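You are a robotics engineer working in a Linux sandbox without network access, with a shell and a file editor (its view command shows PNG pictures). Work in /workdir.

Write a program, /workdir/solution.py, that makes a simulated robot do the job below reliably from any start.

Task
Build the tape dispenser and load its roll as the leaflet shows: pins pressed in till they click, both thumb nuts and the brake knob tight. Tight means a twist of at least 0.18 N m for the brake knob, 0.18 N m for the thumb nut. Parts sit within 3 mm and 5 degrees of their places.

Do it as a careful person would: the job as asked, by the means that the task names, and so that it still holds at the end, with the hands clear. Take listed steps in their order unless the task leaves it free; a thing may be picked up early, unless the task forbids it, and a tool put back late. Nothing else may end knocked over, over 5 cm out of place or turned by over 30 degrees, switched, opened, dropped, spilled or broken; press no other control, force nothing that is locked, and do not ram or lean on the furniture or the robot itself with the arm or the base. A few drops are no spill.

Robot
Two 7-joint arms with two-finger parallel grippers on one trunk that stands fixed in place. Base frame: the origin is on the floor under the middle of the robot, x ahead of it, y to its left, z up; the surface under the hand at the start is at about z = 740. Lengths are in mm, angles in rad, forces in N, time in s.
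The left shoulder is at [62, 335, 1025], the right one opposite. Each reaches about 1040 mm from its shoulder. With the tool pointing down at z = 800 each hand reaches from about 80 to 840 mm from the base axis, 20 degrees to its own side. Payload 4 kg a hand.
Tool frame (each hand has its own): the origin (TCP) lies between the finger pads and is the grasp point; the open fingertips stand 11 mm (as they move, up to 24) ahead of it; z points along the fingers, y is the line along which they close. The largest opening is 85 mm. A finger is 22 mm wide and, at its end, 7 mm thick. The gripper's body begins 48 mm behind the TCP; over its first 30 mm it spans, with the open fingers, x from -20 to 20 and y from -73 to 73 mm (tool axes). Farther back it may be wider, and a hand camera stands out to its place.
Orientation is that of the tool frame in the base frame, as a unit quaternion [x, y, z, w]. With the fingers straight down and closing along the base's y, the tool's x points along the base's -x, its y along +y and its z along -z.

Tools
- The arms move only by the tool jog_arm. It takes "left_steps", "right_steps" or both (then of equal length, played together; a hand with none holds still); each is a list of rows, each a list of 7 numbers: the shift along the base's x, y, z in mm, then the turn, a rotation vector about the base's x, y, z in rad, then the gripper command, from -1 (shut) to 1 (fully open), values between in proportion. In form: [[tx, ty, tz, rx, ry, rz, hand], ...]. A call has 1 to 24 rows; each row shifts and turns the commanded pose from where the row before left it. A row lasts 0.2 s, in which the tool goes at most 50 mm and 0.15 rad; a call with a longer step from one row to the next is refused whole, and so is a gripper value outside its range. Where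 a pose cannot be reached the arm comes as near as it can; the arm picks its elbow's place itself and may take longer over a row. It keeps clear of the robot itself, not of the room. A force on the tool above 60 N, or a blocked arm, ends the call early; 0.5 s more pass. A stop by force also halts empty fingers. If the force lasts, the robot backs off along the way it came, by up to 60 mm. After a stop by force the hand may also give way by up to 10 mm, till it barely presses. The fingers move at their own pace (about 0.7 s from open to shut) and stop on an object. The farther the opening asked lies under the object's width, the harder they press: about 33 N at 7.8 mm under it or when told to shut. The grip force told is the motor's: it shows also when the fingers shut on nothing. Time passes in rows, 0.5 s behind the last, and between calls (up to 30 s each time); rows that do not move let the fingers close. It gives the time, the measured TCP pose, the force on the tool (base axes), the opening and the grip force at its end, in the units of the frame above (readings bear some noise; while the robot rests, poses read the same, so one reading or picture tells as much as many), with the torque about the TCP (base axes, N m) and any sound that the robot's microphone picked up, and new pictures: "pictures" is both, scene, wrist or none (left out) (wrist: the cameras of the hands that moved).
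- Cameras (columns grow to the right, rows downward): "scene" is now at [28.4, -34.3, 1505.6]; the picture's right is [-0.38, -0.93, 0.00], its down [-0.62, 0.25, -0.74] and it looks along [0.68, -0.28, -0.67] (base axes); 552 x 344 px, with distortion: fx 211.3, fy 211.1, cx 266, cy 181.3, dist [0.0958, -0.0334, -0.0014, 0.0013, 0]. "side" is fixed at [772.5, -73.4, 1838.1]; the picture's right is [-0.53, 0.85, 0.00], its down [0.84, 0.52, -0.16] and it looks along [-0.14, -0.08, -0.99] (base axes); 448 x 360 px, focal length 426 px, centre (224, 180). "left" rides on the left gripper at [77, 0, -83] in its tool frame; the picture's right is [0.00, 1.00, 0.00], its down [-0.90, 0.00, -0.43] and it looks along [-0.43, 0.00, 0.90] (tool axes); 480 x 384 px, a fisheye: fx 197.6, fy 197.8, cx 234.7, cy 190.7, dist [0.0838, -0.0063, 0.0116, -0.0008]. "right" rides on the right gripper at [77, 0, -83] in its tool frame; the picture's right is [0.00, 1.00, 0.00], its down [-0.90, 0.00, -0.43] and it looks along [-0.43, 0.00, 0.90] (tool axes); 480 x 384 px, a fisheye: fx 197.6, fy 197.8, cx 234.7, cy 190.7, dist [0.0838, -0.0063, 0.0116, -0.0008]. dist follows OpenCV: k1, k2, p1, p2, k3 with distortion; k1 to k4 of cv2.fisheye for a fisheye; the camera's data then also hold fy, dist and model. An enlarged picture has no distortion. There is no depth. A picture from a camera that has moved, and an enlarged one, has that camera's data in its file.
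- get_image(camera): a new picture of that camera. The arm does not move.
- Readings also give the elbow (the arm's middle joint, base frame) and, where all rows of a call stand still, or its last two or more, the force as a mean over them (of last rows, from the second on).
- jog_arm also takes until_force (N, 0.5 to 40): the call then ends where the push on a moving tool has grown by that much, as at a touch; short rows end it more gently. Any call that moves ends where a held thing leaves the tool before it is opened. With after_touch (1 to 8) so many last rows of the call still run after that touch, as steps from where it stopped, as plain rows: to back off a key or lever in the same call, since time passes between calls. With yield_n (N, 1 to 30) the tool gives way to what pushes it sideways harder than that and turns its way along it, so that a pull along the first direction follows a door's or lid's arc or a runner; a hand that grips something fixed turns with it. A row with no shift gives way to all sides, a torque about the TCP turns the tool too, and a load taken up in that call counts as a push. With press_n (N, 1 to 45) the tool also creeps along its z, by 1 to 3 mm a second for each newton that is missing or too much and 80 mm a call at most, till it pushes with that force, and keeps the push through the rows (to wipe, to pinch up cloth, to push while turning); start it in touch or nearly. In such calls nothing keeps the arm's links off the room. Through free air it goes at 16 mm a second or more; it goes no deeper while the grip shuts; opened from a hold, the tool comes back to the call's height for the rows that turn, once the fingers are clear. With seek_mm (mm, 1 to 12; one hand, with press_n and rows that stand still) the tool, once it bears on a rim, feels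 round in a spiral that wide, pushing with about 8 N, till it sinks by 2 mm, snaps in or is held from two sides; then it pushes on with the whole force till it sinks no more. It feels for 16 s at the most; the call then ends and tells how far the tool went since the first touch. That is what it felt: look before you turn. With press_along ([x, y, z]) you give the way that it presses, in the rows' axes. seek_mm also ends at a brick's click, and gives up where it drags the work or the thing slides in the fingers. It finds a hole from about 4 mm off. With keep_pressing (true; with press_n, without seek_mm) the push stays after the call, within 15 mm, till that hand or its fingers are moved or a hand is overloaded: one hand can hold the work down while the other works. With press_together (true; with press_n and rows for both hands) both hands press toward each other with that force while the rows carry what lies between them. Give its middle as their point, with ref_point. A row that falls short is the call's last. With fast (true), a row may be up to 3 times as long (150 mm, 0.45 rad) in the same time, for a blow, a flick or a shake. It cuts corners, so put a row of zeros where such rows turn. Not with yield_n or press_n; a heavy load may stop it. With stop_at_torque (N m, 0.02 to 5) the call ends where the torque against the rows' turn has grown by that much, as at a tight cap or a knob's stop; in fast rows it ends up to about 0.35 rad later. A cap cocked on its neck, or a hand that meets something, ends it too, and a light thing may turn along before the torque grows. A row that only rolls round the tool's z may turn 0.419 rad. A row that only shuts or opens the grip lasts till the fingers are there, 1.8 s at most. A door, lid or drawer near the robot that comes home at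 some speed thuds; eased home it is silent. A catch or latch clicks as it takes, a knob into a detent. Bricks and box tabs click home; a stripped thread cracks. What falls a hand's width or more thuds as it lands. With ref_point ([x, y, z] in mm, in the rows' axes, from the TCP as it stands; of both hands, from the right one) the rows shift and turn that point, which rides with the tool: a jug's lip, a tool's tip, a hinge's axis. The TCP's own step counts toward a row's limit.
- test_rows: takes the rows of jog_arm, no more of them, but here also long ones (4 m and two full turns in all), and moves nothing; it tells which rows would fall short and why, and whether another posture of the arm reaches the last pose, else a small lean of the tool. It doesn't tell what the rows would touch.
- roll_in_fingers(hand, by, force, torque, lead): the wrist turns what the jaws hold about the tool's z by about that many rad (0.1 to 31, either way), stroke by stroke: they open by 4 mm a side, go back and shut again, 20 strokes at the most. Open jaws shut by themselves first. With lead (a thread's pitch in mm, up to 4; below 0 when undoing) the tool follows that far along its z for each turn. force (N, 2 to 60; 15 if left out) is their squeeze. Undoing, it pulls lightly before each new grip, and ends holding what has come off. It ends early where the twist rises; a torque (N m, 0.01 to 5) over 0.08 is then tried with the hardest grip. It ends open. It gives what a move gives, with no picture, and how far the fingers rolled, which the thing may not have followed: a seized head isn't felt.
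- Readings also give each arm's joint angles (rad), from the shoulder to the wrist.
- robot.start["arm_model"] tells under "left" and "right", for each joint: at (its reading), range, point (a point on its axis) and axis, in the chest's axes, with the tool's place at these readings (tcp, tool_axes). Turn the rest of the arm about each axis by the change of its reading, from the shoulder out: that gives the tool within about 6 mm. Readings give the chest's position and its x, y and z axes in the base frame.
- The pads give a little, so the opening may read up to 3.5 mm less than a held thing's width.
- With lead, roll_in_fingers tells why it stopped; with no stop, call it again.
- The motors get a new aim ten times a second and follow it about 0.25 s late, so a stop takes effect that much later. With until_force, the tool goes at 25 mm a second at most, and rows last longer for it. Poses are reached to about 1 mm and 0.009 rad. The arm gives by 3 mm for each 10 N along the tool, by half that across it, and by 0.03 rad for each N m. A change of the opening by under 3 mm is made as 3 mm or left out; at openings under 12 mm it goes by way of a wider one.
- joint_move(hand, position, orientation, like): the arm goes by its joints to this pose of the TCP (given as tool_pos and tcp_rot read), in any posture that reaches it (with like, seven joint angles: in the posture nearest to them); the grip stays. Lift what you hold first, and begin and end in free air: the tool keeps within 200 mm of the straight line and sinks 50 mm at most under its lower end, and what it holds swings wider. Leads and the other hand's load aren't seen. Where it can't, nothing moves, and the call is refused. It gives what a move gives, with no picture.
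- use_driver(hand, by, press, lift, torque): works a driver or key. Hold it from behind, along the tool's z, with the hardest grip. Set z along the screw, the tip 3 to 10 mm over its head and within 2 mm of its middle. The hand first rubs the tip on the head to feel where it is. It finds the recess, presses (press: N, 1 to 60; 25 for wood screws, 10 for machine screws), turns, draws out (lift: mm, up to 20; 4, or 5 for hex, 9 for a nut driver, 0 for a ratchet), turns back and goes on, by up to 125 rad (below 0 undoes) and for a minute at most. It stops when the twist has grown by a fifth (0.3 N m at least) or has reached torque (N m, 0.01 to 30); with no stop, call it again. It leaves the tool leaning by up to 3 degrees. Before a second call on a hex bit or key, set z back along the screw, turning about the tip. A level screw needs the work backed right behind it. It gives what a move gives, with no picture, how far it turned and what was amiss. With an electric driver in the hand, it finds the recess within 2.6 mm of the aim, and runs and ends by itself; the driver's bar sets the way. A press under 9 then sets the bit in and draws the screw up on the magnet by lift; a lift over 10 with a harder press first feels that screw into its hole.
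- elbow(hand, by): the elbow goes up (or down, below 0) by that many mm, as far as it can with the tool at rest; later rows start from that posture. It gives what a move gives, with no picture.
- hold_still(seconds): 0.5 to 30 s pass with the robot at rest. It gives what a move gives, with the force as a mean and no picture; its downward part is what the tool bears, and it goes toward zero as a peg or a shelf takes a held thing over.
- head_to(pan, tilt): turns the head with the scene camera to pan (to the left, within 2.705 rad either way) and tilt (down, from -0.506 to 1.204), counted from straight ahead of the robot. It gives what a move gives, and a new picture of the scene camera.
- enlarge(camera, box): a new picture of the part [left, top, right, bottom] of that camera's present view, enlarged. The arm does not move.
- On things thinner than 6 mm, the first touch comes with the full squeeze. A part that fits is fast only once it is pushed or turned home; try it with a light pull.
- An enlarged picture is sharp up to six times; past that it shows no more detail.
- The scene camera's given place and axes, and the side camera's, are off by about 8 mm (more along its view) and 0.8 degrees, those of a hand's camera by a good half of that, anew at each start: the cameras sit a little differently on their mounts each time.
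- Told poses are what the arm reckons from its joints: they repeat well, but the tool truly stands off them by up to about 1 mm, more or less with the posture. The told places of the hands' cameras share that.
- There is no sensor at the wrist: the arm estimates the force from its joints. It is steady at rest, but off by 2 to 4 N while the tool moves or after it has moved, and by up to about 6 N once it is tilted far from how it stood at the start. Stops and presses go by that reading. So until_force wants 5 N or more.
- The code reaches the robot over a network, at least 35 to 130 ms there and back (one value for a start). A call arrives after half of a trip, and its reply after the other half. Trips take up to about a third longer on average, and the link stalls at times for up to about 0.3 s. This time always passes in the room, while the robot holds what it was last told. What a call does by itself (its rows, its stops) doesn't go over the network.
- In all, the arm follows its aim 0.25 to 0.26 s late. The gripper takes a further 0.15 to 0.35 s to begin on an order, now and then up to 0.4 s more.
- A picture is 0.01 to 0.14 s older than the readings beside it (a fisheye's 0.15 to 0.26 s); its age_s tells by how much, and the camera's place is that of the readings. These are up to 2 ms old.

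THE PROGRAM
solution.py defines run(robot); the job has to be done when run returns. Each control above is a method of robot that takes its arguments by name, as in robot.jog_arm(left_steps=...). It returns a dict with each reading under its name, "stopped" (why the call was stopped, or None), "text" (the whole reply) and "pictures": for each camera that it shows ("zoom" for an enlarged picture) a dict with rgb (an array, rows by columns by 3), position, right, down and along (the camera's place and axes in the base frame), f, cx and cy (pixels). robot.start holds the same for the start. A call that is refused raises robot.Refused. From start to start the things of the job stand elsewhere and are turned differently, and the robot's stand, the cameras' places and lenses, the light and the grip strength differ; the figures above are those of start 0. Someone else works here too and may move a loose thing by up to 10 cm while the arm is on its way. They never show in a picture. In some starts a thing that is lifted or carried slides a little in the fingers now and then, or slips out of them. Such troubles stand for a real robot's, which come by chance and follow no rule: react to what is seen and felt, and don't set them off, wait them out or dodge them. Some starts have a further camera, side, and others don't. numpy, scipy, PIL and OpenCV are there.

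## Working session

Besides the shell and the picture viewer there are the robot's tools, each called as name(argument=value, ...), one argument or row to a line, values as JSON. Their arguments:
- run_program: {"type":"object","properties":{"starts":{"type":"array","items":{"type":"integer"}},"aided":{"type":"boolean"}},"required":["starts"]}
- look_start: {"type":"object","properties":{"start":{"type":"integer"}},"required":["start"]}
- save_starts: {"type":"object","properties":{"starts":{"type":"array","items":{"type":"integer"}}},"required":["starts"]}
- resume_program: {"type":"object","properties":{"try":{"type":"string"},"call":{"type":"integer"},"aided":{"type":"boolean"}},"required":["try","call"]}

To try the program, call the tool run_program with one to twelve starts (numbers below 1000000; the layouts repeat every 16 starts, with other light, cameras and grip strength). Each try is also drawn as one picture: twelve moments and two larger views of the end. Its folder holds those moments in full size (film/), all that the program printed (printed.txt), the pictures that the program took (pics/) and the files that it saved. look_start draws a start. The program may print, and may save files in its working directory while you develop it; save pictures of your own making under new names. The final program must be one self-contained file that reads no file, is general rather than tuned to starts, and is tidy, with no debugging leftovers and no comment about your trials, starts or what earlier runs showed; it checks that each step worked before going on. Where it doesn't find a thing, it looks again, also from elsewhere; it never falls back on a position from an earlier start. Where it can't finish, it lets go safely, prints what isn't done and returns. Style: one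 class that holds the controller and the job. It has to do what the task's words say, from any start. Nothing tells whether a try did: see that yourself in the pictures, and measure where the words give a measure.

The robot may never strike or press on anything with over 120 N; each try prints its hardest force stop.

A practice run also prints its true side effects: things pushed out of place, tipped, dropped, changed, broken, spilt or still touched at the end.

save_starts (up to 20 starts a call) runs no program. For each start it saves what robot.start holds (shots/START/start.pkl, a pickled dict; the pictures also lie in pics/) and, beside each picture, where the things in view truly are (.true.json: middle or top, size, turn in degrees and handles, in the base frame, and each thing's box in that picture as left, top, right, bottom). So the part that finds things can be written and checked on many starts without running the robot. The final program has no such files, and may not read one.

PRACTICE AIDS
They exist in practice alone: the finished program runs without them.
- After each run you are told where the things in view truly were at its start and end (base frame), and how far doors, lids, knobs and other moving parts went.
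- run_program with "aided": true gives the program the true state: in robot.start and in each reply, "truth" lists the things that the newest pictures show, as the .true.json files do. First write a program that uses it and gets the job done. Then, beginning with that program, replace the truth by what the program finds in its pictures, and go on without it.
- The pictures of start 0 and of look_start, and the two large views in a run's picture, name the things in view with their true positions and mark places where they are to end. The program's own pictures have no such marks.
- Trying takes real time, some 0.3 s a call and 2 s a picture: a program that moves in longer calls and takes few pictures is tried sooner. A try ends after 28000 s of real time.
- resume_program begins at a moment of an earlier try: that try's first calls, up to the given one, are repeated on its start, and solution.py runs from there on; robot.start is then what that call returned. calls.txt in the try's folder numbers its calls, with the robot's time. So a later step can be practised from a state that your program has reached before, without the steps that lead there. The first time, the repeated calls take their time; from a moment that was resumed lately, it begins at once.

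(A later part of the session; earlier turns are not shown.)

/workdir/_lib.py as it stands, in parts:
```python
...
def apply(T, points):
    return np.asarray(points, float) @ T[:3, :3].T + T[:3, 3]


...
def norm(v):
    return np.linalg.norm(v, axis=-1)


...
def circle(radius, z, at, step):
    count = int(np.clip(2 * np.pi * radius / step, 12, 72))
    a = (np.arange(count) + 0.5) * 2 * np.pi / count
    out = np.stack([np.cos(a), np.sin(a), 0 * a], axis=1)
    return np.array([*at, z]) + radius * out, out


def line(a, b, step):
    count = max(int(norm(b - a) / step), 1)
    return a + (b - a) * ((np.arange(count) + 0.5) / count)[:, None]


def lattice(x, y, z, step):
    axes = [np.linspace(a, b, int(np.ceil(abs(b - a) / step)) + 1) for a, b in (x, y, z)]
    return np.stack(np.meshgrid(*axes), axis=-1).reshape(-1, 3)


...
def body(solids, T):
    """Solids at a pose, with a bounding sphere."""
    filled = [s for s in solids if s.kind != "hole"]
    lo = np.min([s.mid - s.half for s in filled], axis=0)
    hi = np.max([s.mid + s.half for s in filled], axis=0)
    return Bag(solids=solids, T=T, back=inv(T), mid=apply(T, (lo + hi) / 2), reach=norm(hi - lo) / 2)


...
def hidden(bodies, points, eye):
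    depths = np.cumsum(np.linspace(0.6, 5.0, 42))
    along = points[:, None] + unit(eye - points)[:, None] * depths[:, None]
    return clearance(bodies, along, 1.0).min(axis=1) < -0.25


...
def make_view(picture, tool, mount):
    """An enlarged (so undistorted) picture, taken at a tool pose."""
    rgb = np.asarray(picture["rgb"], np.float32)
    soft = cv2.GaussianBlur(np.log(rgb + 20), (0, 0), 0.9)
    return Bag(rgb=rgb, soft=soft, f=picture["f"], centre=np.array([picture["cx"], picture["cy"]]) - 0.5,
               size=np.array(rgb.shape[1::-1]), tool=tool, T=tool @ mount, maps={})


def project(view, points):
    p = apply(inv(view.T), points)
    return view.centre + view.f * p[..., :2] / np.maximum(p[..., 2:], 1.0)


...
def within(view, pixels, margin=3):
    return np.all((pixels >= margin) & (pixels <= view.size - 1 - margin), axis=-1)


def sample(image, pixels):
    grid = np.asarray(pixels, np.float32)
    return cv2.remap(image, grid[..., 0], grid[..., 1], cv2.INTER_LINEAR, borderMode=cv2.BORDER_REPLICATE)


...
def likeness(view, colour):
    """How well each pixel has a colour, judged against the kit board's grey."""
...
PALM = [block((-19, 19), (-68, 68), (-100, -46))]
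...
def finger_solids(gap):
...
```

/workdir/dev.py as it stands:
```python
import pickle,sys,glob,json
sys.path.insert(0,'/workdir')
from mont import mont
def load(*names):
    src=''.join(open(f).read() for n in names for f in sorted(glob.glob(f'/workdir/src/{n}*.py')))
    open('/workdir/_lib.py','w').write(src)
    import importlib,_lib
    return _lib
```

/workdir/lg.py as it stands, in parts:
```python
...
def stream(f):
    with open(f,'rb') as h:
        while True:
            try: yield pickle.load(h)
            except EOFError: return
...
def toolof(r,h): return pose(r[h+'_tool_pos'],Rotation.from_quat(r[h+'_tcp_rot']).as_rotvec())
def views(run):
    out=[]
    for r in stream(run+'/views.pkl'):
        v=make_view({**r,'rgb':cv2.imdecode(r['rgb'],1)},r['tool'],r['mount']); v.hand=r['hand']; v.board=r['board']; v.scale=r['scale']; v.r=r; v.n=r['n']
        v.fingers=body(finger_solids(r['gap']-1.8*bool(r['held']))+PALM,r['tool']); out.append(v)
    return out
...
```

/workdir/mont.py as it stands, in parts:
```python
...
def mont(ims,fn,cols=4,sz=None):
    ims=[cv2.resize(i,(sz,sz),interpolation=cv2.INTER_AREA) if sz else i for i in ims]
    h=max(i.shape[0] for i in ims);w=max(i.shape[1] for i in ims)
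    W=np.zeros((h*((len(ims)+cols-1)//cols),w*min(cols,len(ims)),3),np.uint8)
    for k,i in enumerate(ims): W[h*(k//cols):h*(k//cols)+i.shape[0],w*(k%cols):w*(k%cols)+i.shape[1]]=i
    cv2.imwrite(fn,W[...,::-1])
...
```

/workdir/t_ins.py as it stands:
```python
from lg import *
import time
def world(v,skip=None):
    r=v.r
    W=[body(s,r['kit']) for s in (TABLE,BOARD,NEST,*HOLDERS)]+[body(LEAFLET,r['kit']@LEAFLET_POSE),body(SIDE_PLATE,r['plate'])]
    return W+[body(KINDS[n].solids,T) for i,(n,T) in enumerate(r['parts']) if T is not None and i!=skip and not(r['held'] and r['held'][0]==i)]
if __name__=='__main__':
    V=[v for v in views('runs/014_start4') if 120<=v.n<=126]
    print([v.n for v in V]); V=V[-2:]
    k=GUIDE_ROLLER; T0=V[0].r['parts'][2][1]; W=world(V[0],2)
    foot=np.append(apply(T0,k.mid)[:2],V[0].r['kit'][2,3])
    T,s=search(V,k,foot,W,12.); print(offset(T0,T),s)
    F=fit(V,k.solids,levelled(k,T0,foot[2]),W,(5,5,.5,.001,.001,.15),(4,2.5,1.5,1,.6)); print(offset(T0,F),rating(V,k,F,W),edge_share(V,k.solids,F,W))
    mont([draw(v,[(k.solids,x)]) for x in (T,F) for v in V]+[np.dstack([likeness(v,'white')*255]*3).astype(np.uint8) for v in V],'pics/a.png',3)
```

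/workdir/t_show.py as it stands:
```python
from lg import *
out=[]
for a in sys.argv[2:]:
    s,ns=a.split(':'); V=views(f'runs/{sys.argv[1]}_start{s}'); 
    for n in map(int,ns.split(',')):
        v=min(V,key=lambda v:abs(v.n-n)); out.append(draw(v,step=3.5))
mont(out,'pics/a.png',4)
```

View /workdir/pics/a.png

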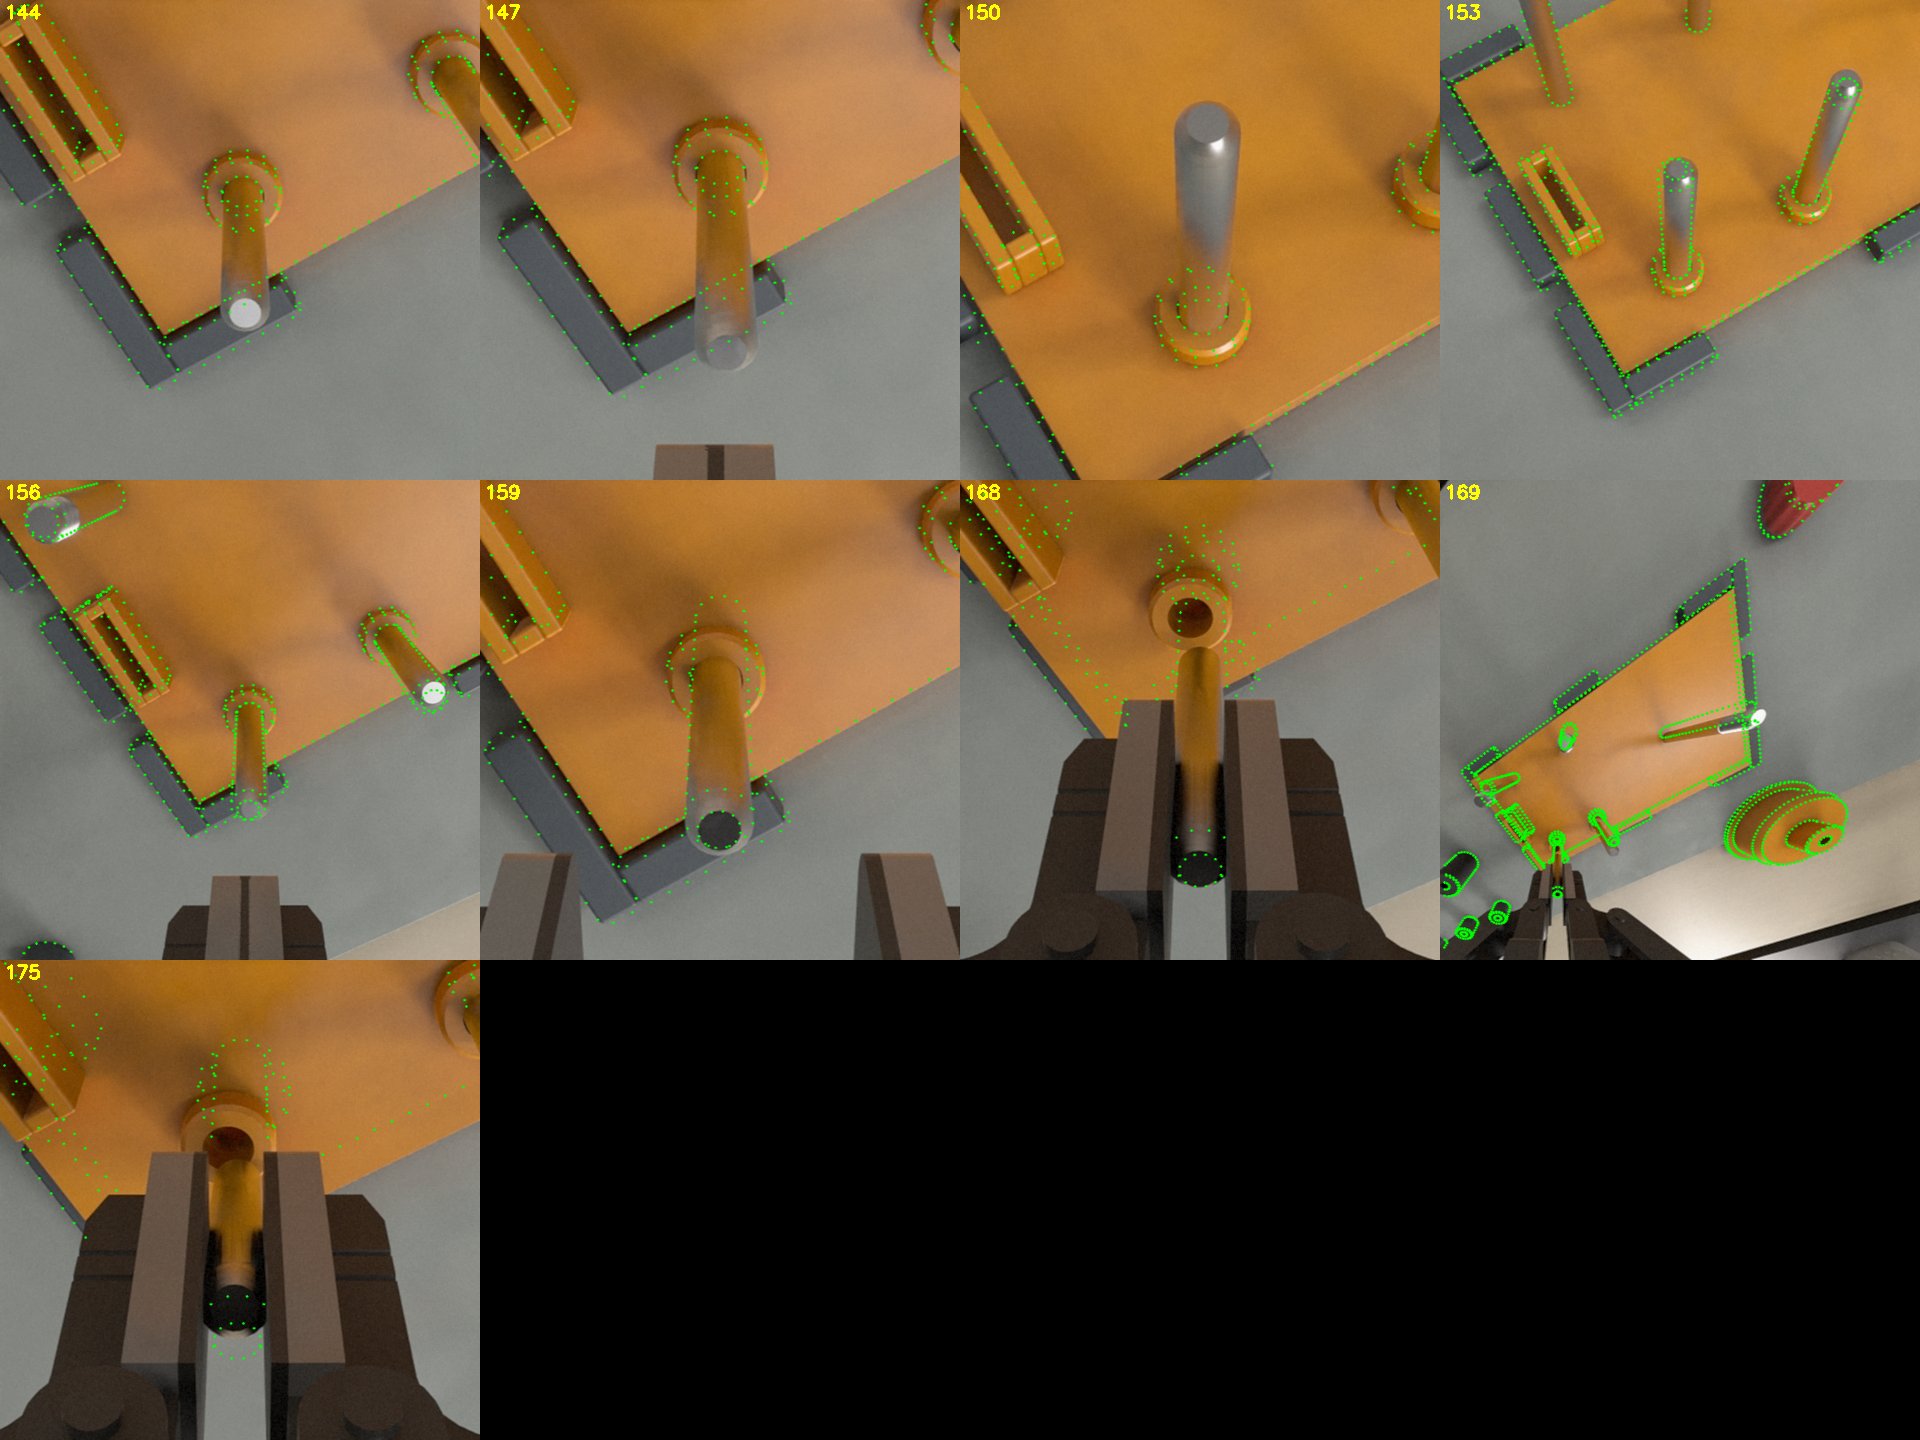

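```bash
cd /workdir && export OMP_NUM_THREADS=1 && grep -n -B6 -A6 "above 60\|60 N\|did not get to" runs/015_start30/notes.txt | cut -c1-260 | head -90; python - <<'E'
from lg import *
out=[]
for s in (24,30):
    V=views(f'runs/015_start{s}'); 
    L=[v for v in V if v.n<52 and v.hand=='left'][-4:]
    for v in L[1::2]:
        xy=np.stack(np.meshgrid(np.arange(-170,-90,.25),np.arange(240,440,.25),[0.0]),axis=-1)[:,:,0]
        im=sample(v.rgb,project(v,apply(V[40].r['kit'] if V[40].hand=='left' else [w for w in V if w.hand=='left' and w.n>50][0].r['kit'],xy))).astype(np.uint8)
        for x in range(-170,-90,10): cv2.line(im,((x+170)*4,0),((x+170)*4,12),(255,255,0)); cv2.putText(im,str(-x),((x+170)*4,24),0,.35,(255,255,0))
        for y in range(240,440,10): cv2.line(im,(0,(y-240)*4),(12,(y-240)*4),(255,255,0)); cv2.putText(im,str(y),(14,(y-240)*4+4),0,.35,(255,255,0))
        out.append(im)
cv2.imwrite('pics/a.png',np.hstack(out)[...,::-1])
E
```

```text
20-  hover [ 0.34  0.11 -0.19 -0.    0.   -0.  ] 0.61
21-  [108] jog_arm t=255.8 stopped in row 4 (left hand): the force on the tool changed by as much as was asked; the commanded pose now lies on the row's line, as far along as the tool got
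22-   glide 8.0 [ -0.73  -8.94   6.44  -6.45 -26.04 -15.7 ] [-1.3, -0.6, -3.2]
23-  !! the fingers met something 108
24-inspected axle pin [-0.18  0.94  0.32] 0.57 90.0
25-  move left True 6.07 45.0 [-20.84   0.    59.03] 45.0
26:  !! the arm did not get to a pose 123
27-inspected axle pin [ 0.14 -0.    0.17] 0.59 90.0
28-  move left True 5.77 45.0 [-20.84   0.    59.03] 45.0
29:  !! the arm did not get to a pose 138
30-inspected axle pin [-0.07 -0.15  0.05] 0.6 90.0
31-  move left True 5.74 45.0 [-20.84   0.    59.03] 45.0
32:  !! the arm did not get to a pose 153
33-inspected axle pin [ 0.17  0.46 -0.2 ] 0.58 90.0
34-  move left True 6.05 45.0 [-20.84   0.    59.03] 45.0
35-  hover [-0.55 -0.09 -0.18  0.   -0.    0.  ] 0.66
36-  [169] jog_arm t=428.7 stopped in row 4 (left hand): the force on the tool changed by as much as was asked; the commanded pose now lies on the row's line, as far along as the tool got
37-   glide 8.0 [ -0.95  -7.09   6.21  -9.05 -25.05 -14.63] [0.5, -0.9, -3.3]
38-  !! the fingers met something 169
--
41-  hover [ 0.36 -0.08 -0.21 -0.   -0.   -0.  ] 0.58
42-  [185] jog_arm t=471.4 stopped in row 4 (left hand): the force on the tool changed by as much as was asked; the commanded pose now lies on the row's line, as far along as the tool got
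43-   glide 8.0 [ -1.3   -6.91   5.4   -8.08 -31.61 -15.57] [-1.7, -1.7, -0.8]
44-  !! the fingers met something 185
45-inspected axle pin [-0.09 -0.22 -0.2 ] 0.6 90.0
46-  move left True 5.75 45.0 [-20.84   0.    59.03] 45.0
47:  !! the arm did not get to a pose 200
48-inspected axle pin [ 0.27  0.02 -0.24] 0.55 90.0
49-  move left True 6.18 45.0 [-20.84   0.    59.03] 45.0
50-  hover [ 0.14  0.02 -0.22  0.   -0.   -0.01] 0.68
51-  [216] jog_arm t=554.4 stopped in row 4 (left hand): the force on the tool changed by as much as was asked; the commanded pose now lies on the row's line, as far along as the tool got
52-   glide 8.0 [ -0.12  -8.07   6.56 -10.31 -26.22 -14.26] [1.7, 0.8, -0.6]
53-  !! the fingers met something 216
54-inspected axle pin [-0.12  0.04  0.39] 0.58 90.0
55-  move left True 5.65 45.0 [-20.84   0.    59.03] 45.0
56:  !! the arm did not get to a pose 231
57-inspected axle pin [ 0.   -0.09 -0.33] 0.57 90.0
58-  move left True 6.03 45.0 [-20.84   0.    59.03] 45.0
59:  [244] jog_arm t=636.8 stops so far: 1, the hardest at 60 N | stopped in row 6 (left hand): the force on the tool passed its limit at 60 N (the readings are from after the stop); the commanded pose is now the measured one
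60:  [245] jog_arm t=638.6 stops so far: 1, the hardest at 60 N
61:  [246] joint_move t=639.5 stops so far: 1, the hardest at 60 N
62:  !! the arm did not get to a pose 246
63:  [247] jog_arm t=641.1 stops so far: 1, the hardest at 60 N
64-  !!! STEP FAILED 0
65-== step 1 axle pin call 247 t=641.1 cpu=266 mem=271
66-== step 2 guide roller call 247 t=641.1 cpu=266 mem=271
67-== step 3 pressure roller call 247 t=641.1 cpu=266 mem=271
68-== step 4 hand grip call 247 t=641.1 cpu=266 mem=271
69-== step 5 tape wiper call 247 t=641.1 cpu=266 mem=271
70-== step 6 cheek plate call 247 t=641.1 cpu=266 mem=271
71-== step 7 thumb nut call 247 t=641.1 cpu=266 mem=271
72-== step 8 thumb nut call 247 t=641.1 cpu=266 mem=271
73-== step 9 brake washer call 247 t=641.1 cpu=266 mem=271
74:  [248] jog_arm t=657.6 stops so far: 1, the hardest at 60 N
75:  [249] jog_arm t=660.8 stops so far: 1, the hardest at 60 N
76:  [250] jog_arm t=661.7 stops so far: 1, the hardest at 60 N
77:  [252] jog_arm t=665.0 stops so far: 1, the hardest at 60 N
78:  [253] jog_arm t=665.8 stops so far: 1, the hardest at 60 N
79-stored brake washer [ 0.22 -0.39  0.19 -0.   -0.    0.  ] 0.89
80-  move right True 1.93 0.0 [ 0.    0.   23.88] 0.0
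81:  [255] jog_arm t=678.0 stops so far: 1, the hardest at 60 N
82:  [256] jog_arm t=678.8 stops so far: 1, the hardest at 60 N
83-  hover [-0.06 -0.3   0.1  -0.    0.   -0.  ] 0.92
84:  [258] jog_arm t=680.5 stops so far: 1, the hardest at 60 N
85-   glide 12.46 [ 0.32  0.28 -0.51 -3.77 -0.27 -2.  ] [-0.6, -0.8, 0.0]
86:  [259] jog_arm t=681.8 stops so far: 1, the hardest at 60 N
87-   glide 6.46 [-0.48  0.89  0.19 -3.77 -0.27 -2.  ] [-0.9, -0.3, 0.2]
88:  [260] jog_arm t=682.8 stops so far: 1, the hardest at 60 N
89-   glide 3 [ 0.32  0.09 -0.05 -3.77 -0.27 -2.  ] [0.0, 0.3, 0.0]
90:  [261] jog_arm t=684.0 stops so far: 1, the hardest at 60 N
91-   glide 0 [ 0.32  0.09 -0.15 -3.77 -0.27 -2.  ] [-0.6, 0.4, 0.6]
92:  [262] jog_arm t=686.0 stops so far: 1, the hardest at 60 N
93-  shut 34.1 34 [ 0.32 -0.    0.15 -0.    0.    0.  ]
94:  [263] jog_arm t=687.4 stops so far: 1, the hardest at 60 N
95:  [264] jog_arm t=689.1 stops so far: 1, the hardest at 60 N
96-  ! FIXTURE DROP 13 31 [  90.87 -155.92  116.49]
97:  [265] jog_arm t=690.4 heard: thud | stops so far: 1, the hardest at 60 N
98:  [266] jog_arm t=691.6 stops so far: 1, the hardest at 60 N
99:  [267] jog_arm t=693.2 stops so far: 1, the hardest at 60 N
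100-  !! it left the fingers 267
101:  [268] jog_arm t=694.9 stops so far: 1, the hardest at 60 N
102:  [269] jog_arm t=698.1 stops so far: 1, the hardest at 60 N
103:  [270] jog_arm t=698.9 stops so far: 1, the hardest at 60 N
104:  [272] jog_arm t=704.4 stops so far: 1, the hardest at 60 N
105:  [273] jog_arm t=705.2 stops so far: 1, the hardest at 60 N
106:  [275] jog_arm t=730.6 stops so far: 1, the hardest at 60 N
107:  [276] jog_arm t=731.5 stops so far: 1, the hardest at 60 N
108:  [278] jog_arm t=734.9 stops so far: 1, the hardest at 60 N
109:  [279] jog_arm t=735.7 stops so far: 1, the hardest at 60 N
110-inspected brake washer [ 0.05  0.34 -0.24] 0.86 0.0
```

View /workdir/pics/a.png

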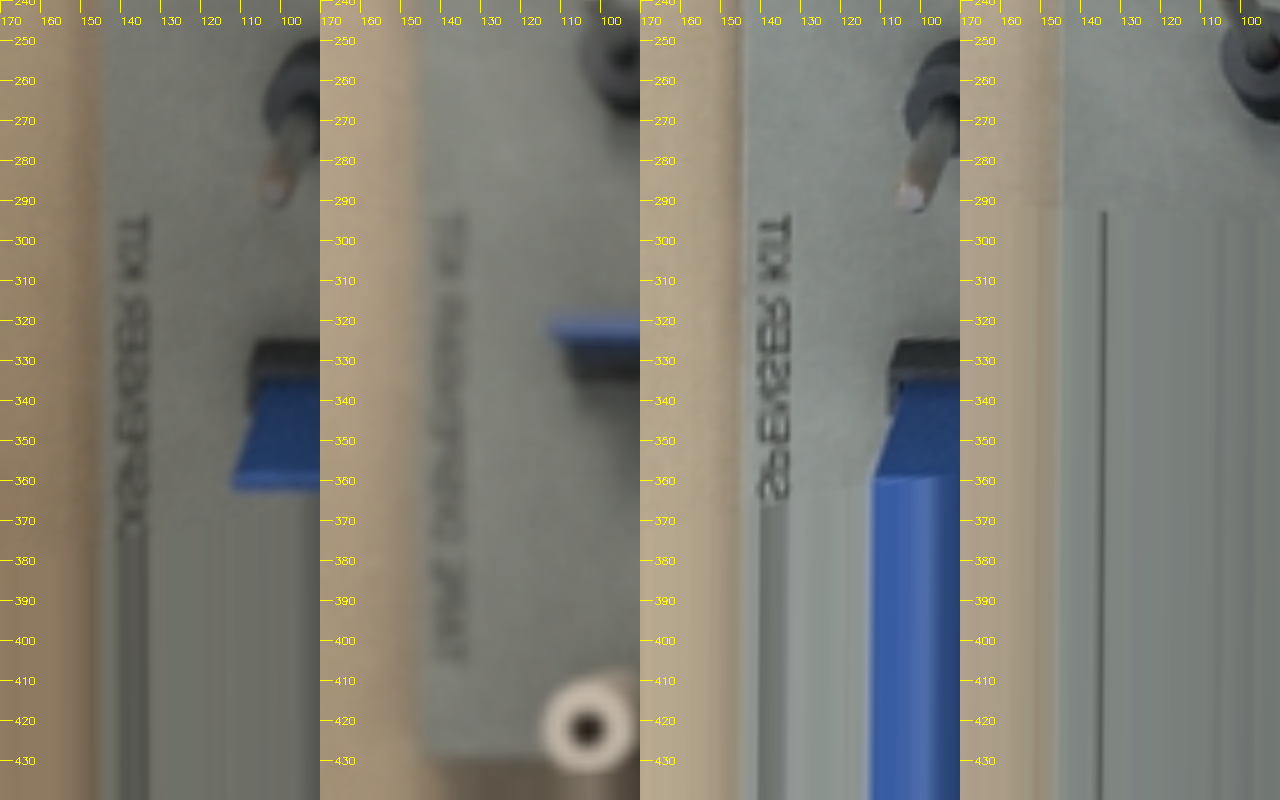

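```bash
cd /workdir && export OMP_NUM_THREADS=1 && python - <<'E'
from lg import *
L=list(stream('runs/015_start30/log.pkl'))
j=0
for i,(n,k,r) in enumerate(L):
    if 'refused' in r: print('refused',r); continue
    if (100<j<110 or 115<j<125 or 236<j<248) and n!='enlarge':
        T=toolof(r,'left')
        print(j,n,r.get('left_tool_pos'),T[:3,2],r.get('left_force'),np.array(r.get('left_joint angles')),r['left_elbow'],len(k.get('left_steps',[])), [l for l in r['text'].split('\n') if 'allow' in l or 'own' in l or 'reach' in l])
    j+=1
print([ (t['name'],t.get('middle')) for t in L[0][2].get('truth',[])])
E
python t_show.py 015 30:92,96,99,107,115,230,236,239
```

```text
101 jog_arm [465.1, 200.6, 795.7] [ 0.02  0.7  -0.72] [-3.1, 8.1, 15.2] [0.72 0.95 0.02 1.56 0.59 1.24 0.48] [319.9, 108.0, 1271.1] 3 ["left joints allow a turn about the tool's z of: [2.967, -4.887]"]
102 jog_arm [464.7, 200.1, 795.5] [ 0.01  0.69 -0.72] [-5.5, 16.8, 32.3] [0.72 0.95 0.02 1.55 0.58 1.25 0.47] [320.2, 108.0, 1270.1] 2 ["left joints allow a turn about the tool's z of: [2.967, -4.887]"]
103 jog_arm [461.5, 189.8, 966.6] [-0.01  0.72 -0.7 ] [0.9, -1.1, -1.9] [ 0.72  0.71 -0.01  1.41  0.56  1.63  0.72] [268.9, 153.0, 1345.0] 6 ["left joints allow a turn about the tool's z of: [2.618, -5.236]"]
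104 joint_move [463.2, 195.7, 982.0] [-0.    0.7  -0.71] [-1.1, -1.8, -2.0] [ 0.71  0.67 -0.    1.41  0.56  1.63  0.72] [261.1, 163.1, 1355.0] 0 []
105 jog_arm [462.3, 193.5, 788.3] [ 0.01  0.71 -0.71] [-1.8, -0.1, 3.8] [0.73 0.98 0.   1.53 0.59 1.27 0.48] [324.0, 102.2, 1260.1] 6 ["left joints allow a turn about the tool's z of: [2.967, -4.887]"]
106 jog_arm [462.3, 193.6, 788.2] [ 0.01  0.71 -0.71] [-1.7, -0.1, 3.5] [0.73 0.98 0.   1.53 0.59 1.27 0.48] [324.0, 102.2, 1260.9] 1 ["left joints allow a turn about the tool's z of: [2.967, -4.887]"]
108 jog_arm [462.7, 193.7, 787.2] [ 0.03  0.7  -0.71] [-1.3, -0.6, -3.2] [0.73 0.97 0.01 1.56 0.61 1.24 0.46] [321.1, 102.0, 1264.1] 4 ["left joints allow a turn about the tool's z of: [2.967, -4.887]"]
109 jog_arm [461.9, 165.6, 815.6] [ 0.03  0.7  -0.71] [-2.6, 0.1, -3.0] [ 0.76  0.94 -0.01  1.48  0.57  1.35  0.49] [310.0, 99.1, 1271.9] 5 ["left joints allow a turn about the tool's z of: [2.967, -4.887]"]
116 jog_arm [463.1, 197.8, 791.9] [-0.    0.66 -0.75] [1.5, 0.7, -3.0] [0.73 0.93 0.06 1.57 0.53 1.19 0.33] [315.0, 110.0, 1276.0] 24 ["left joints allow a turn about the tool's z of: [3.142, -4.712]"]
117 jog_arm [463.1, 200.5, 795.8] [ 0.02  0.69 -0.72] [-5.0, 8.6, 16.1] [0.73 0.94 0.03 1.57 0.58 1.24 0.47] [317.9, 108.0, 1271.8] 3 ["left joints allow a turn about the tool's z of: [2.967, -4.887]"]
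118 jog_arm [462.7, 199.4, 796.0] [ 0.02  0.69 -0.72] [-11.1, 14.8, 33.7] [0.72 0.94 0.02 1.56 0.58 1.24 0.47] [319.1, 108.0, 1271.9] 2 ["left joints allow a turn about the tool's z of: [2.967, -4.887]"]
119 jog_arm [463.5, 191.6, 965.2] [-0.02  0.72 -0.69] [-0.3, -1.9, -2.7] [ 0.72  0.72 -0.01  1.4   0.56  1.63  0.73] [271.9, 153.1, 1342.0] 6 ["left joints allow a turn about the tool's z of: [2.618, -5.236]"]
120 joint_move [463.1, 196.5, 981.6] [ 0.    0.71 -0.71] [1.5, -1.5, -2.1] [ 0.71  0.67 -0.    1.41  0.56  1.63  0.72] [261.1, 163.1, 1353.9] 0 []
121 jog_arm [463.0, 196.7, 796.7] [ 0.03  0.69 -0.72] [-6.8, 2.6, 20.0] [0.72 0.94 0.01 1.56 0.6  1.24 0.46] [318.0, 107.9, 1272.3] 6 ["left joints allow a turn about the tool's z of: [2.967, -4.887]"]
122 jog_arm [462.9, 196.4, 972.7] [-0.    0.7  -0.71] [0.3, -0.2, -2.6] [ 0.7   0.68 -0.02  1.42  0.57  1.62  0.7 ] [265.0, 162.9, 1352.2] 6 ["left joints allow a turn about the tool's z of: [2.618, -5.236]"]
123 joint_move [462.9, 196.3, 981.0] [-0.    0.7  -0.71] [-0.8, 0.5, -2.2] [ 0.7   0.67 -0.02  1.41  0.57  1.63  0.71] [263.0, 164.9, 1354.0] 0 []
124 jog_arm [462.9, 168.5, 1009.5] [-0.    0.71 -0.71] [-0.4, -1.3, -3.3] [ 0.74  0.68 -0.02  1.29  0.56  1.75  0.74] [260.0, 155.0, 1351.9] 5 ["left joints allow a turn about the tool's z of: [2.618, -5.061]"]
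237 jog_arm [463.6, 234.2, 849.7] [ 0. -0. -1.] [-1.3, -1.6, 0.3] [ 0.63  0.55  0.57  1.92 -0.41  0.79 -1.1 ] [243.1, 203.9, 1382.0] 1 ["left joints allow a turn about the tool's z of: [5.585, -2.618]"]
239 jog_arm [463.6, 198.0, 791.6] [ 0.01  0.66 -0.75] [1.3, 1.1, -0.1] [0.78 0.93 0.14 1.58 0.48 1.17 0.37] [305.0, 97.1, 1275.9] 24 ["left joints allow a turn about the tool's z of: [3.142, -4.712]"]
240 jog_arm [463.8, 201.7, 794.0] [ 0.01  0.7  -0.72] [-2.8, 11.0, 13.2] [0.76 0.95 0.1  1.56 0.53 1.22 0.52] [310.8, 97.1, 1268.9] 3 ["left joints allow a turn about the tool's z of: [2.967, -4.887]"]
241 jog_arm [463.8, 201.7, 794.0] [ 0.01  0.7  -0.72] [-6.1, 19.5, 27.0] [0.76 0.95 0.1  1.56 0.53 1.22 0.52] [310.8, 97.1, 1268.9] 2 ["left joints allow a turn about the tool's z of: [2.967, -4.887]"]
242 jog_arm [462.3, 189.9, 969.5] [-0.    0.72 -0.7 ] [0.4, -0.8, -1.4] [0.77 0.7  0.07 1.41 0.53 1.61 0.76] [259.0, 145.1, 1346.0] 6 ["left joints allow a turn about the tool's z of: [2.618, -5.236]"]
243 joint_move [463.0, 196.5, 981.8] [-0.    0.71 -0.71] [1.3, -1.8, -3.6] [ 0.71  0.67 -0.01  1.41  0.56  1.63  0.72] [262.0, 164.1, 1355.1] 0 []
244 jog_arm [463.6, 196.8, 801.2] [-0.    0.72 -0.7 ] [1.2, -0.2, -2.1] [0.72 0.96 0.   1.52 0.59 1.31 0.49] [322.8, 106.9, 1266.0] 6 ["left joints allow a turn about the tool's z of: [2.967, -4.887]"]
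245 jog_arm [463.0, 197.0, 982.3] [-0.    0.71 -0.7 ] [0.0, -1.9, -2.7] [ 0.71  0.68 -0.02  1.41  0.57  1.64  0.71] [263.1, 163.1, 1352.9] 6 ["left joints allow a turn about the tool's z of: [2.618, -5.236]"]
246 joint_move [463.0, 195.7, 981.0] [ 0.    0.71 -0.71] [-0.5, -1.3, -2.7] [ 0.71  0.67 -0.02  1.41  0.57  1.63  0.71] [263.0, 164.1, 1354.0] 0 []
247 jog_arm [462.7, 167.9, 1009.6] [ 0.    0.71 -0.71] [0.6, 0.9, -3.2] [ 0.74  0.68 -0.02  1.29  0.56  1.75  0.74] [259.0, 153.9, 1350.9] 5 ["left joints allow a turn about the tool's z of: [2.618, -5.061]"]
[('brake washer', None), ('roll hub', None), ('new tape roll', None), ('brake collar', None), ('pressure roller', None), ('guide roller', None), ('tape wiper', None), ('hand grip', None), ('cheek plate', None), ('brake knob', None), ('axle pin', None), ('thumb nut', None), ('axle pin', None), ('thumb nut', None), ('side plate', None), ('tape dispenser kit board', None)]
```

View /workdir/runs/015_start30/film.png

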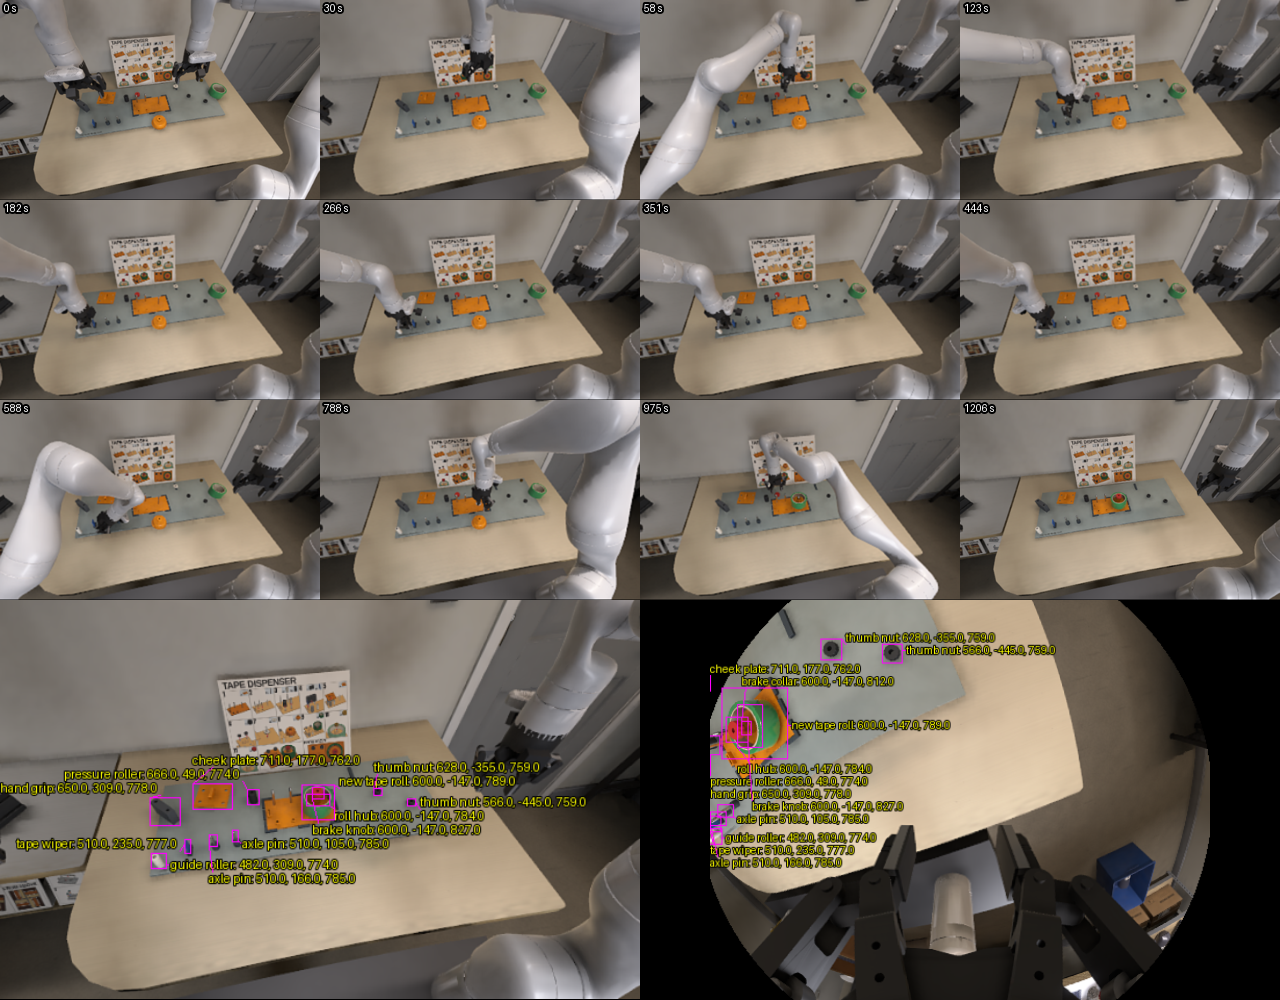

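```bash
cd /workdir && export OMP_NUM_THREADS=1 && grep -n "== step\|FIXTURE\|!!\|inspected" runs/015_start18/notes.txt | cut -c1-160 | tail -42; python - <<'E'
from lg import *
import re
t=open('runs/015_start18/notes.txt').read()
n=int(re.findall(r'left the fingers (\d+)',t[t.index('== step 12'):])[0])
V=[v for v in views('runs/015_start18') if v.n>n][:6]
mont([x for v in V for x in (v.rgb.astype(np.uint8),np.dstack([likeness(v,'brass')*255]*3).astype(np.uint8))],'pics/a.png',4); print([v.n for v in V])
E
```

```text
69:inspected axle pin [-0.02  0.03 -0.18] 0.61 90.0
77:  !! the fingers did not get it 204
78:inspected axle pin [ 0.15 -0.06  0.08] 0.6 90.0
86:  !! the fingers did not get it 221
87:inspected axle pin [-0.2   0.04  0.29] 0.6 90.0
95:  !! the fingers did not get it 238
96:inspected axle pin [ 0.25 -0.06 -0.22] 0.65 90.0
99:  !! it has moved 249
100:inspected axle pin [-0.07 -0.05  0.09] 0.62 90.0
103:  !! it has moved 260
104:  !!! STEP FAILED 1
105:== step 2 guide roller call 261 t=612.4 cpu=240 mem=277
106:== step 3 pressure roller call 261 t=612.4 cpu=240 mem=277
107:== step 4 hand grip call 261 t=612.4 cpu=240 mem=277
108:== step 5 tape wiper call 261 t=612.4 cpu=240 mem=277
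109:== step 6 cheek plate call 261 t=612.4 cpu=240 mem=277
110:== step 7 thumb nut call 261 t=612.4 cpu=240 mem=277
111:== step 8 thumb nut call 261 t=612.4 cpu=240 mem=277
112:== step 9 brake washer call 261 t=612.4 cpu=240 mem=277
132:== step 10 roll hub call 294 t=691.3 cpu=277 mem=277
133:inspected roll hub [ 0.4   0.34 -0.78] 0.87 0.01
152:== step 11 tape roll call 326 t=751.2 cpu=294 mem=277
153:inspected tape roll [-0.27 -0.18 -0.16] 0.86 0.02
171:== step 12 brake collar call 357 t=808.5 cpu=310 mem=277
172:inspected brake collar [-0.24 -0.88 -0.07] 0.95 0.0
180:  ! FIXTURE DROP 42 50 [ 14.72 -89.49 111.89]
181:  !! it left the fingers 376
184:inspected brake collar [-7.19 21.61  1.74] 0.04 90.0
185:  !! it is not where it was seen 414
186:  !! it was not found 455
187:  !! it was not found 496
188:  !! it was not found 537
189:  !! it was not found 578
190:  !! it was not found 619
191:  !! it was not found 660
192:inspected brake collar [ 4.5  -7.29  2.69] 0.2 80.82
193:  !! it is not where it was seen 673
194:  !! it was not found 714
195:  !! it was not found 755
196:  !! it was not found 796
197:  !!! STEP FAILED 12
198:== step 13 brake knob call 797 t=2388.2 cpu=1508 mem=410
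[379, 382, 385, 388, 391, 394]
```

View /workdir/pics/a.png

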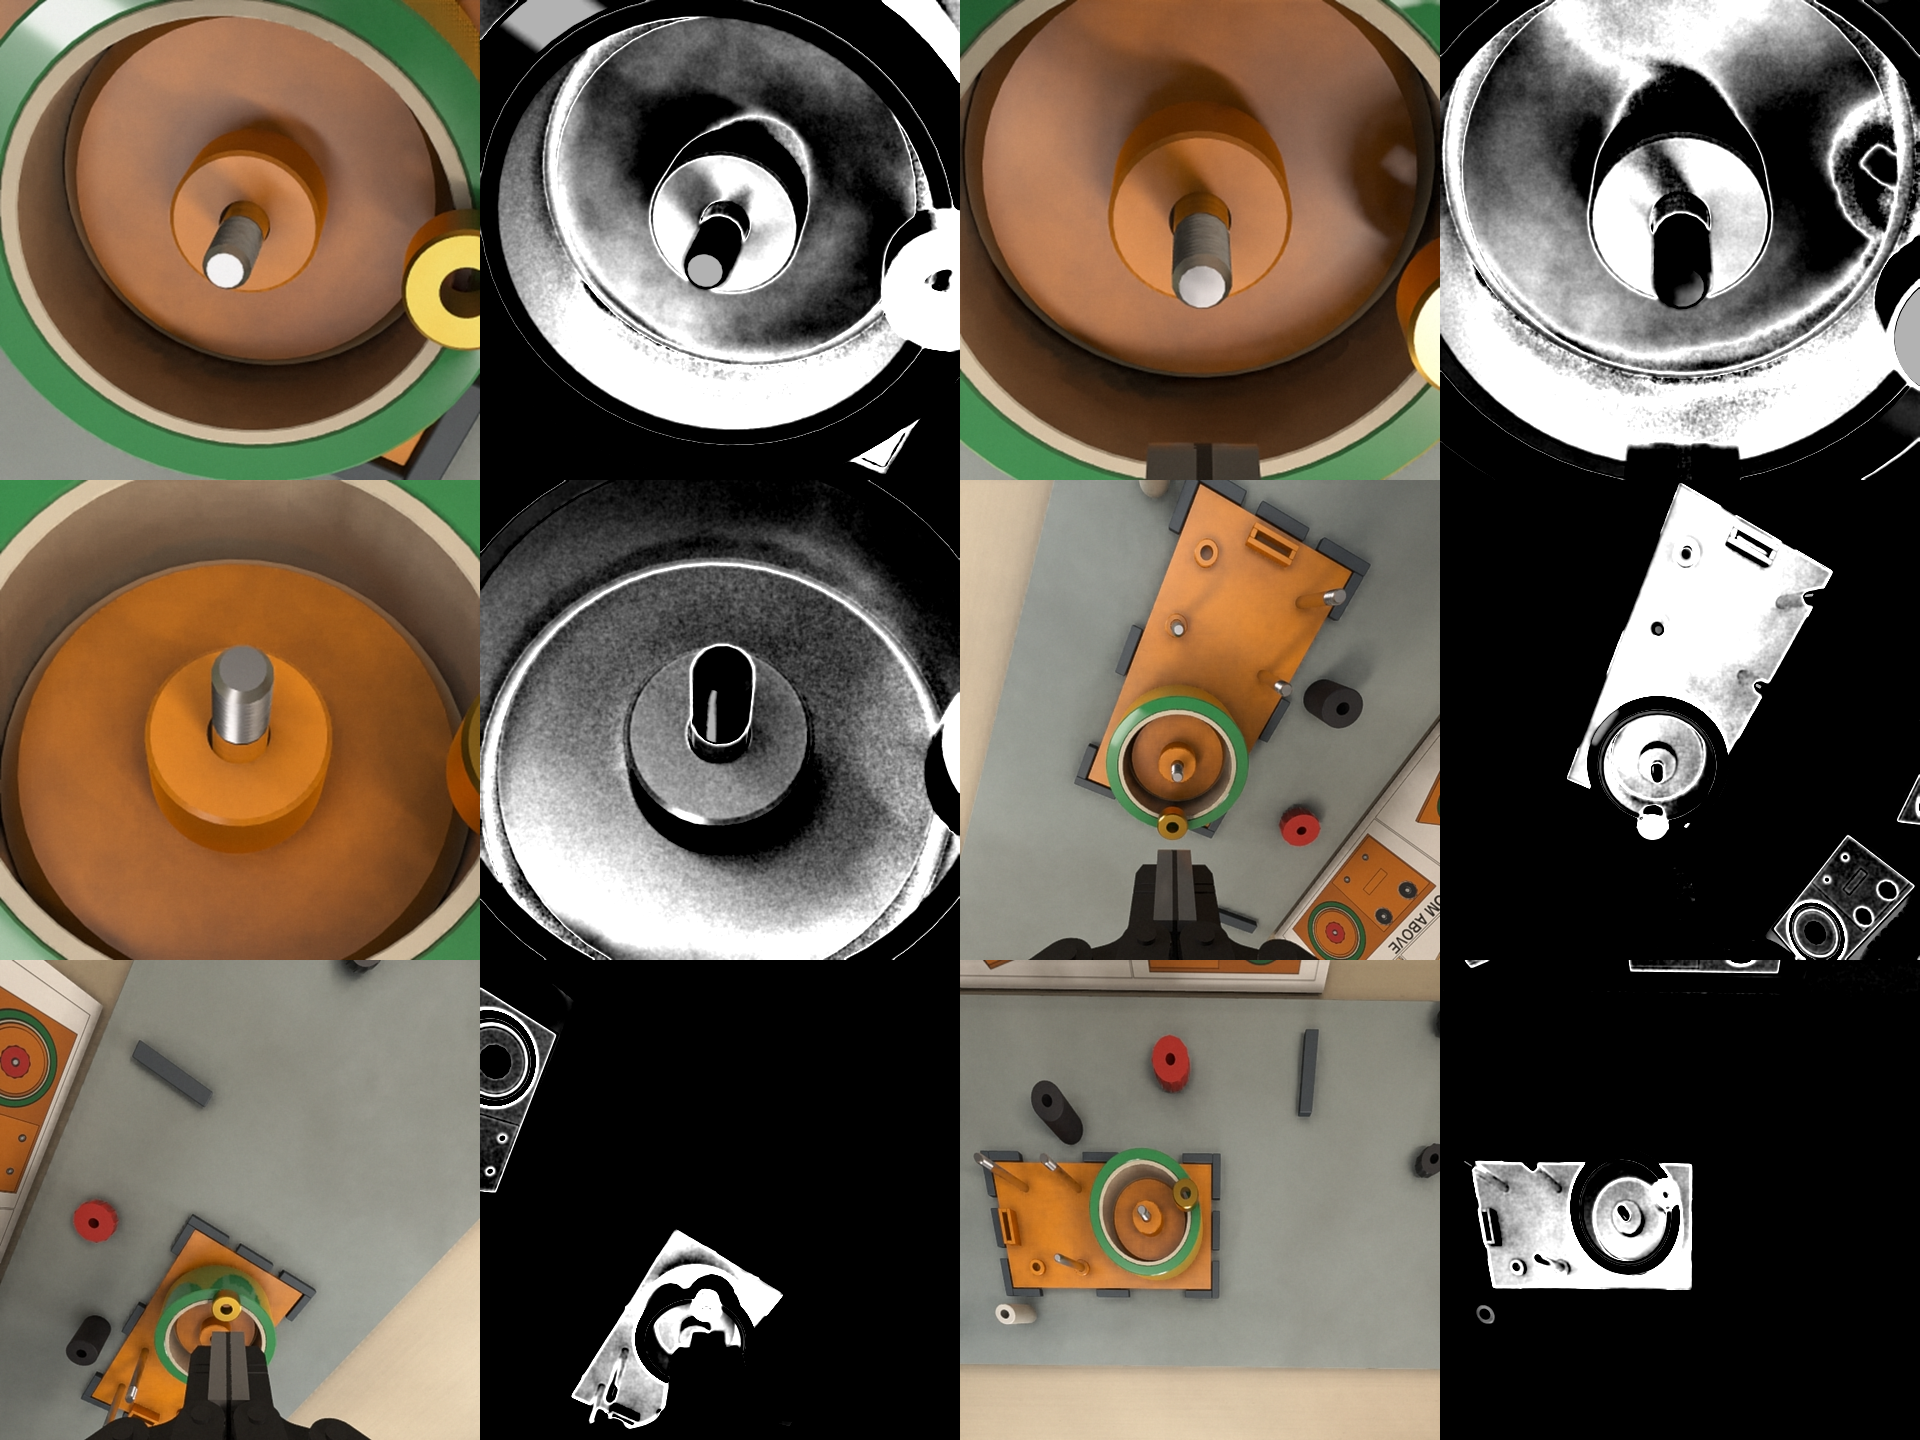

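```bash
cd /workdir && export OMP_NUM_THREADS=1 && cat > t_col.py <<'E'
from t_ins import *
import glob
img=np.full((700,900,3),255,np.uint8)
def put(w,y,c):
    for a,b in zip(w,y): cv2.circle(img,(int(100+b*500),int(600-a*500)),1,c,-1)
acc={'o':[],'t':[],'s':[]}
for d in sorted(glob.glob('runs/014_start*')+glob.glob('runs/015_start2[456]')):
    for r in stream(d+'/views.pkl'):
        if r['n']<52: continue
        v=None
        if r['n']%7==0 or (r['parts'][12][1] is not None and not r['held']):
            T=r['parts'][12][1]
            v=make_view({**r,'rgb':cv2.imdecode(r['rgb'],1)},r['tool'],r['mount']); v.r=r; v.fingers=body(finger_solids(r['gap'])+PALM,r['tool'])
            lev=np.log(cv2.GaussianBlur(v.rgb,(0,0),.8)+8)-np.log(r['board']+8); W=world(v)+[v.fingers]
            def take(P,key):
                px=project(v,P); ok=within(v,px)
                if ok.any(): ok[ok]=~hidden(W,P[ok],v.T[:3,3])
                if ok.any():
                    c=sample(lev.astype(np.float32),px[ok][None])[0]; acc[key].append(np.column_stack([c[:,0]-c[:,1],c[:,1]-c[:,2]]))
            if T is not None and not(r['held'] and r['held'][0]==12) and norm((T-r['plate'])[:2,3])>100:
                take(apply(T,circle(7.8,12.1,(0,0),6)[0]),'t'); take(apply(T,circle(11.1,7,(0,0),6)[0]),'s')
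            if r['n']%7==0: take(apply(r['plate'],lattice((-50,50),(-100,100),(6.1,6.1),25)),'o')
for k,c in (('o',(0,120,255)),('s',(200,0,0)),('t',(0,160,0))):
    A=np.vstack(acc[k]); print(k,len(A)); put(*A[::max(len(A)//3000,1)].T,c)
for t in np.arange(0,1.6,.2): cv2.putText(img,f'{t:.1f}',(int(100+t*500),690),0,.5,(0,0,0)); cv2.putText(img,f'{t:.1f}',(10,int(600-t*500)),0,.5,(0,0,0))
cv2.imwrite('pics/a.png',img)
E
python t_col.py
```

```text
o 1655
s 879
t 1504
```

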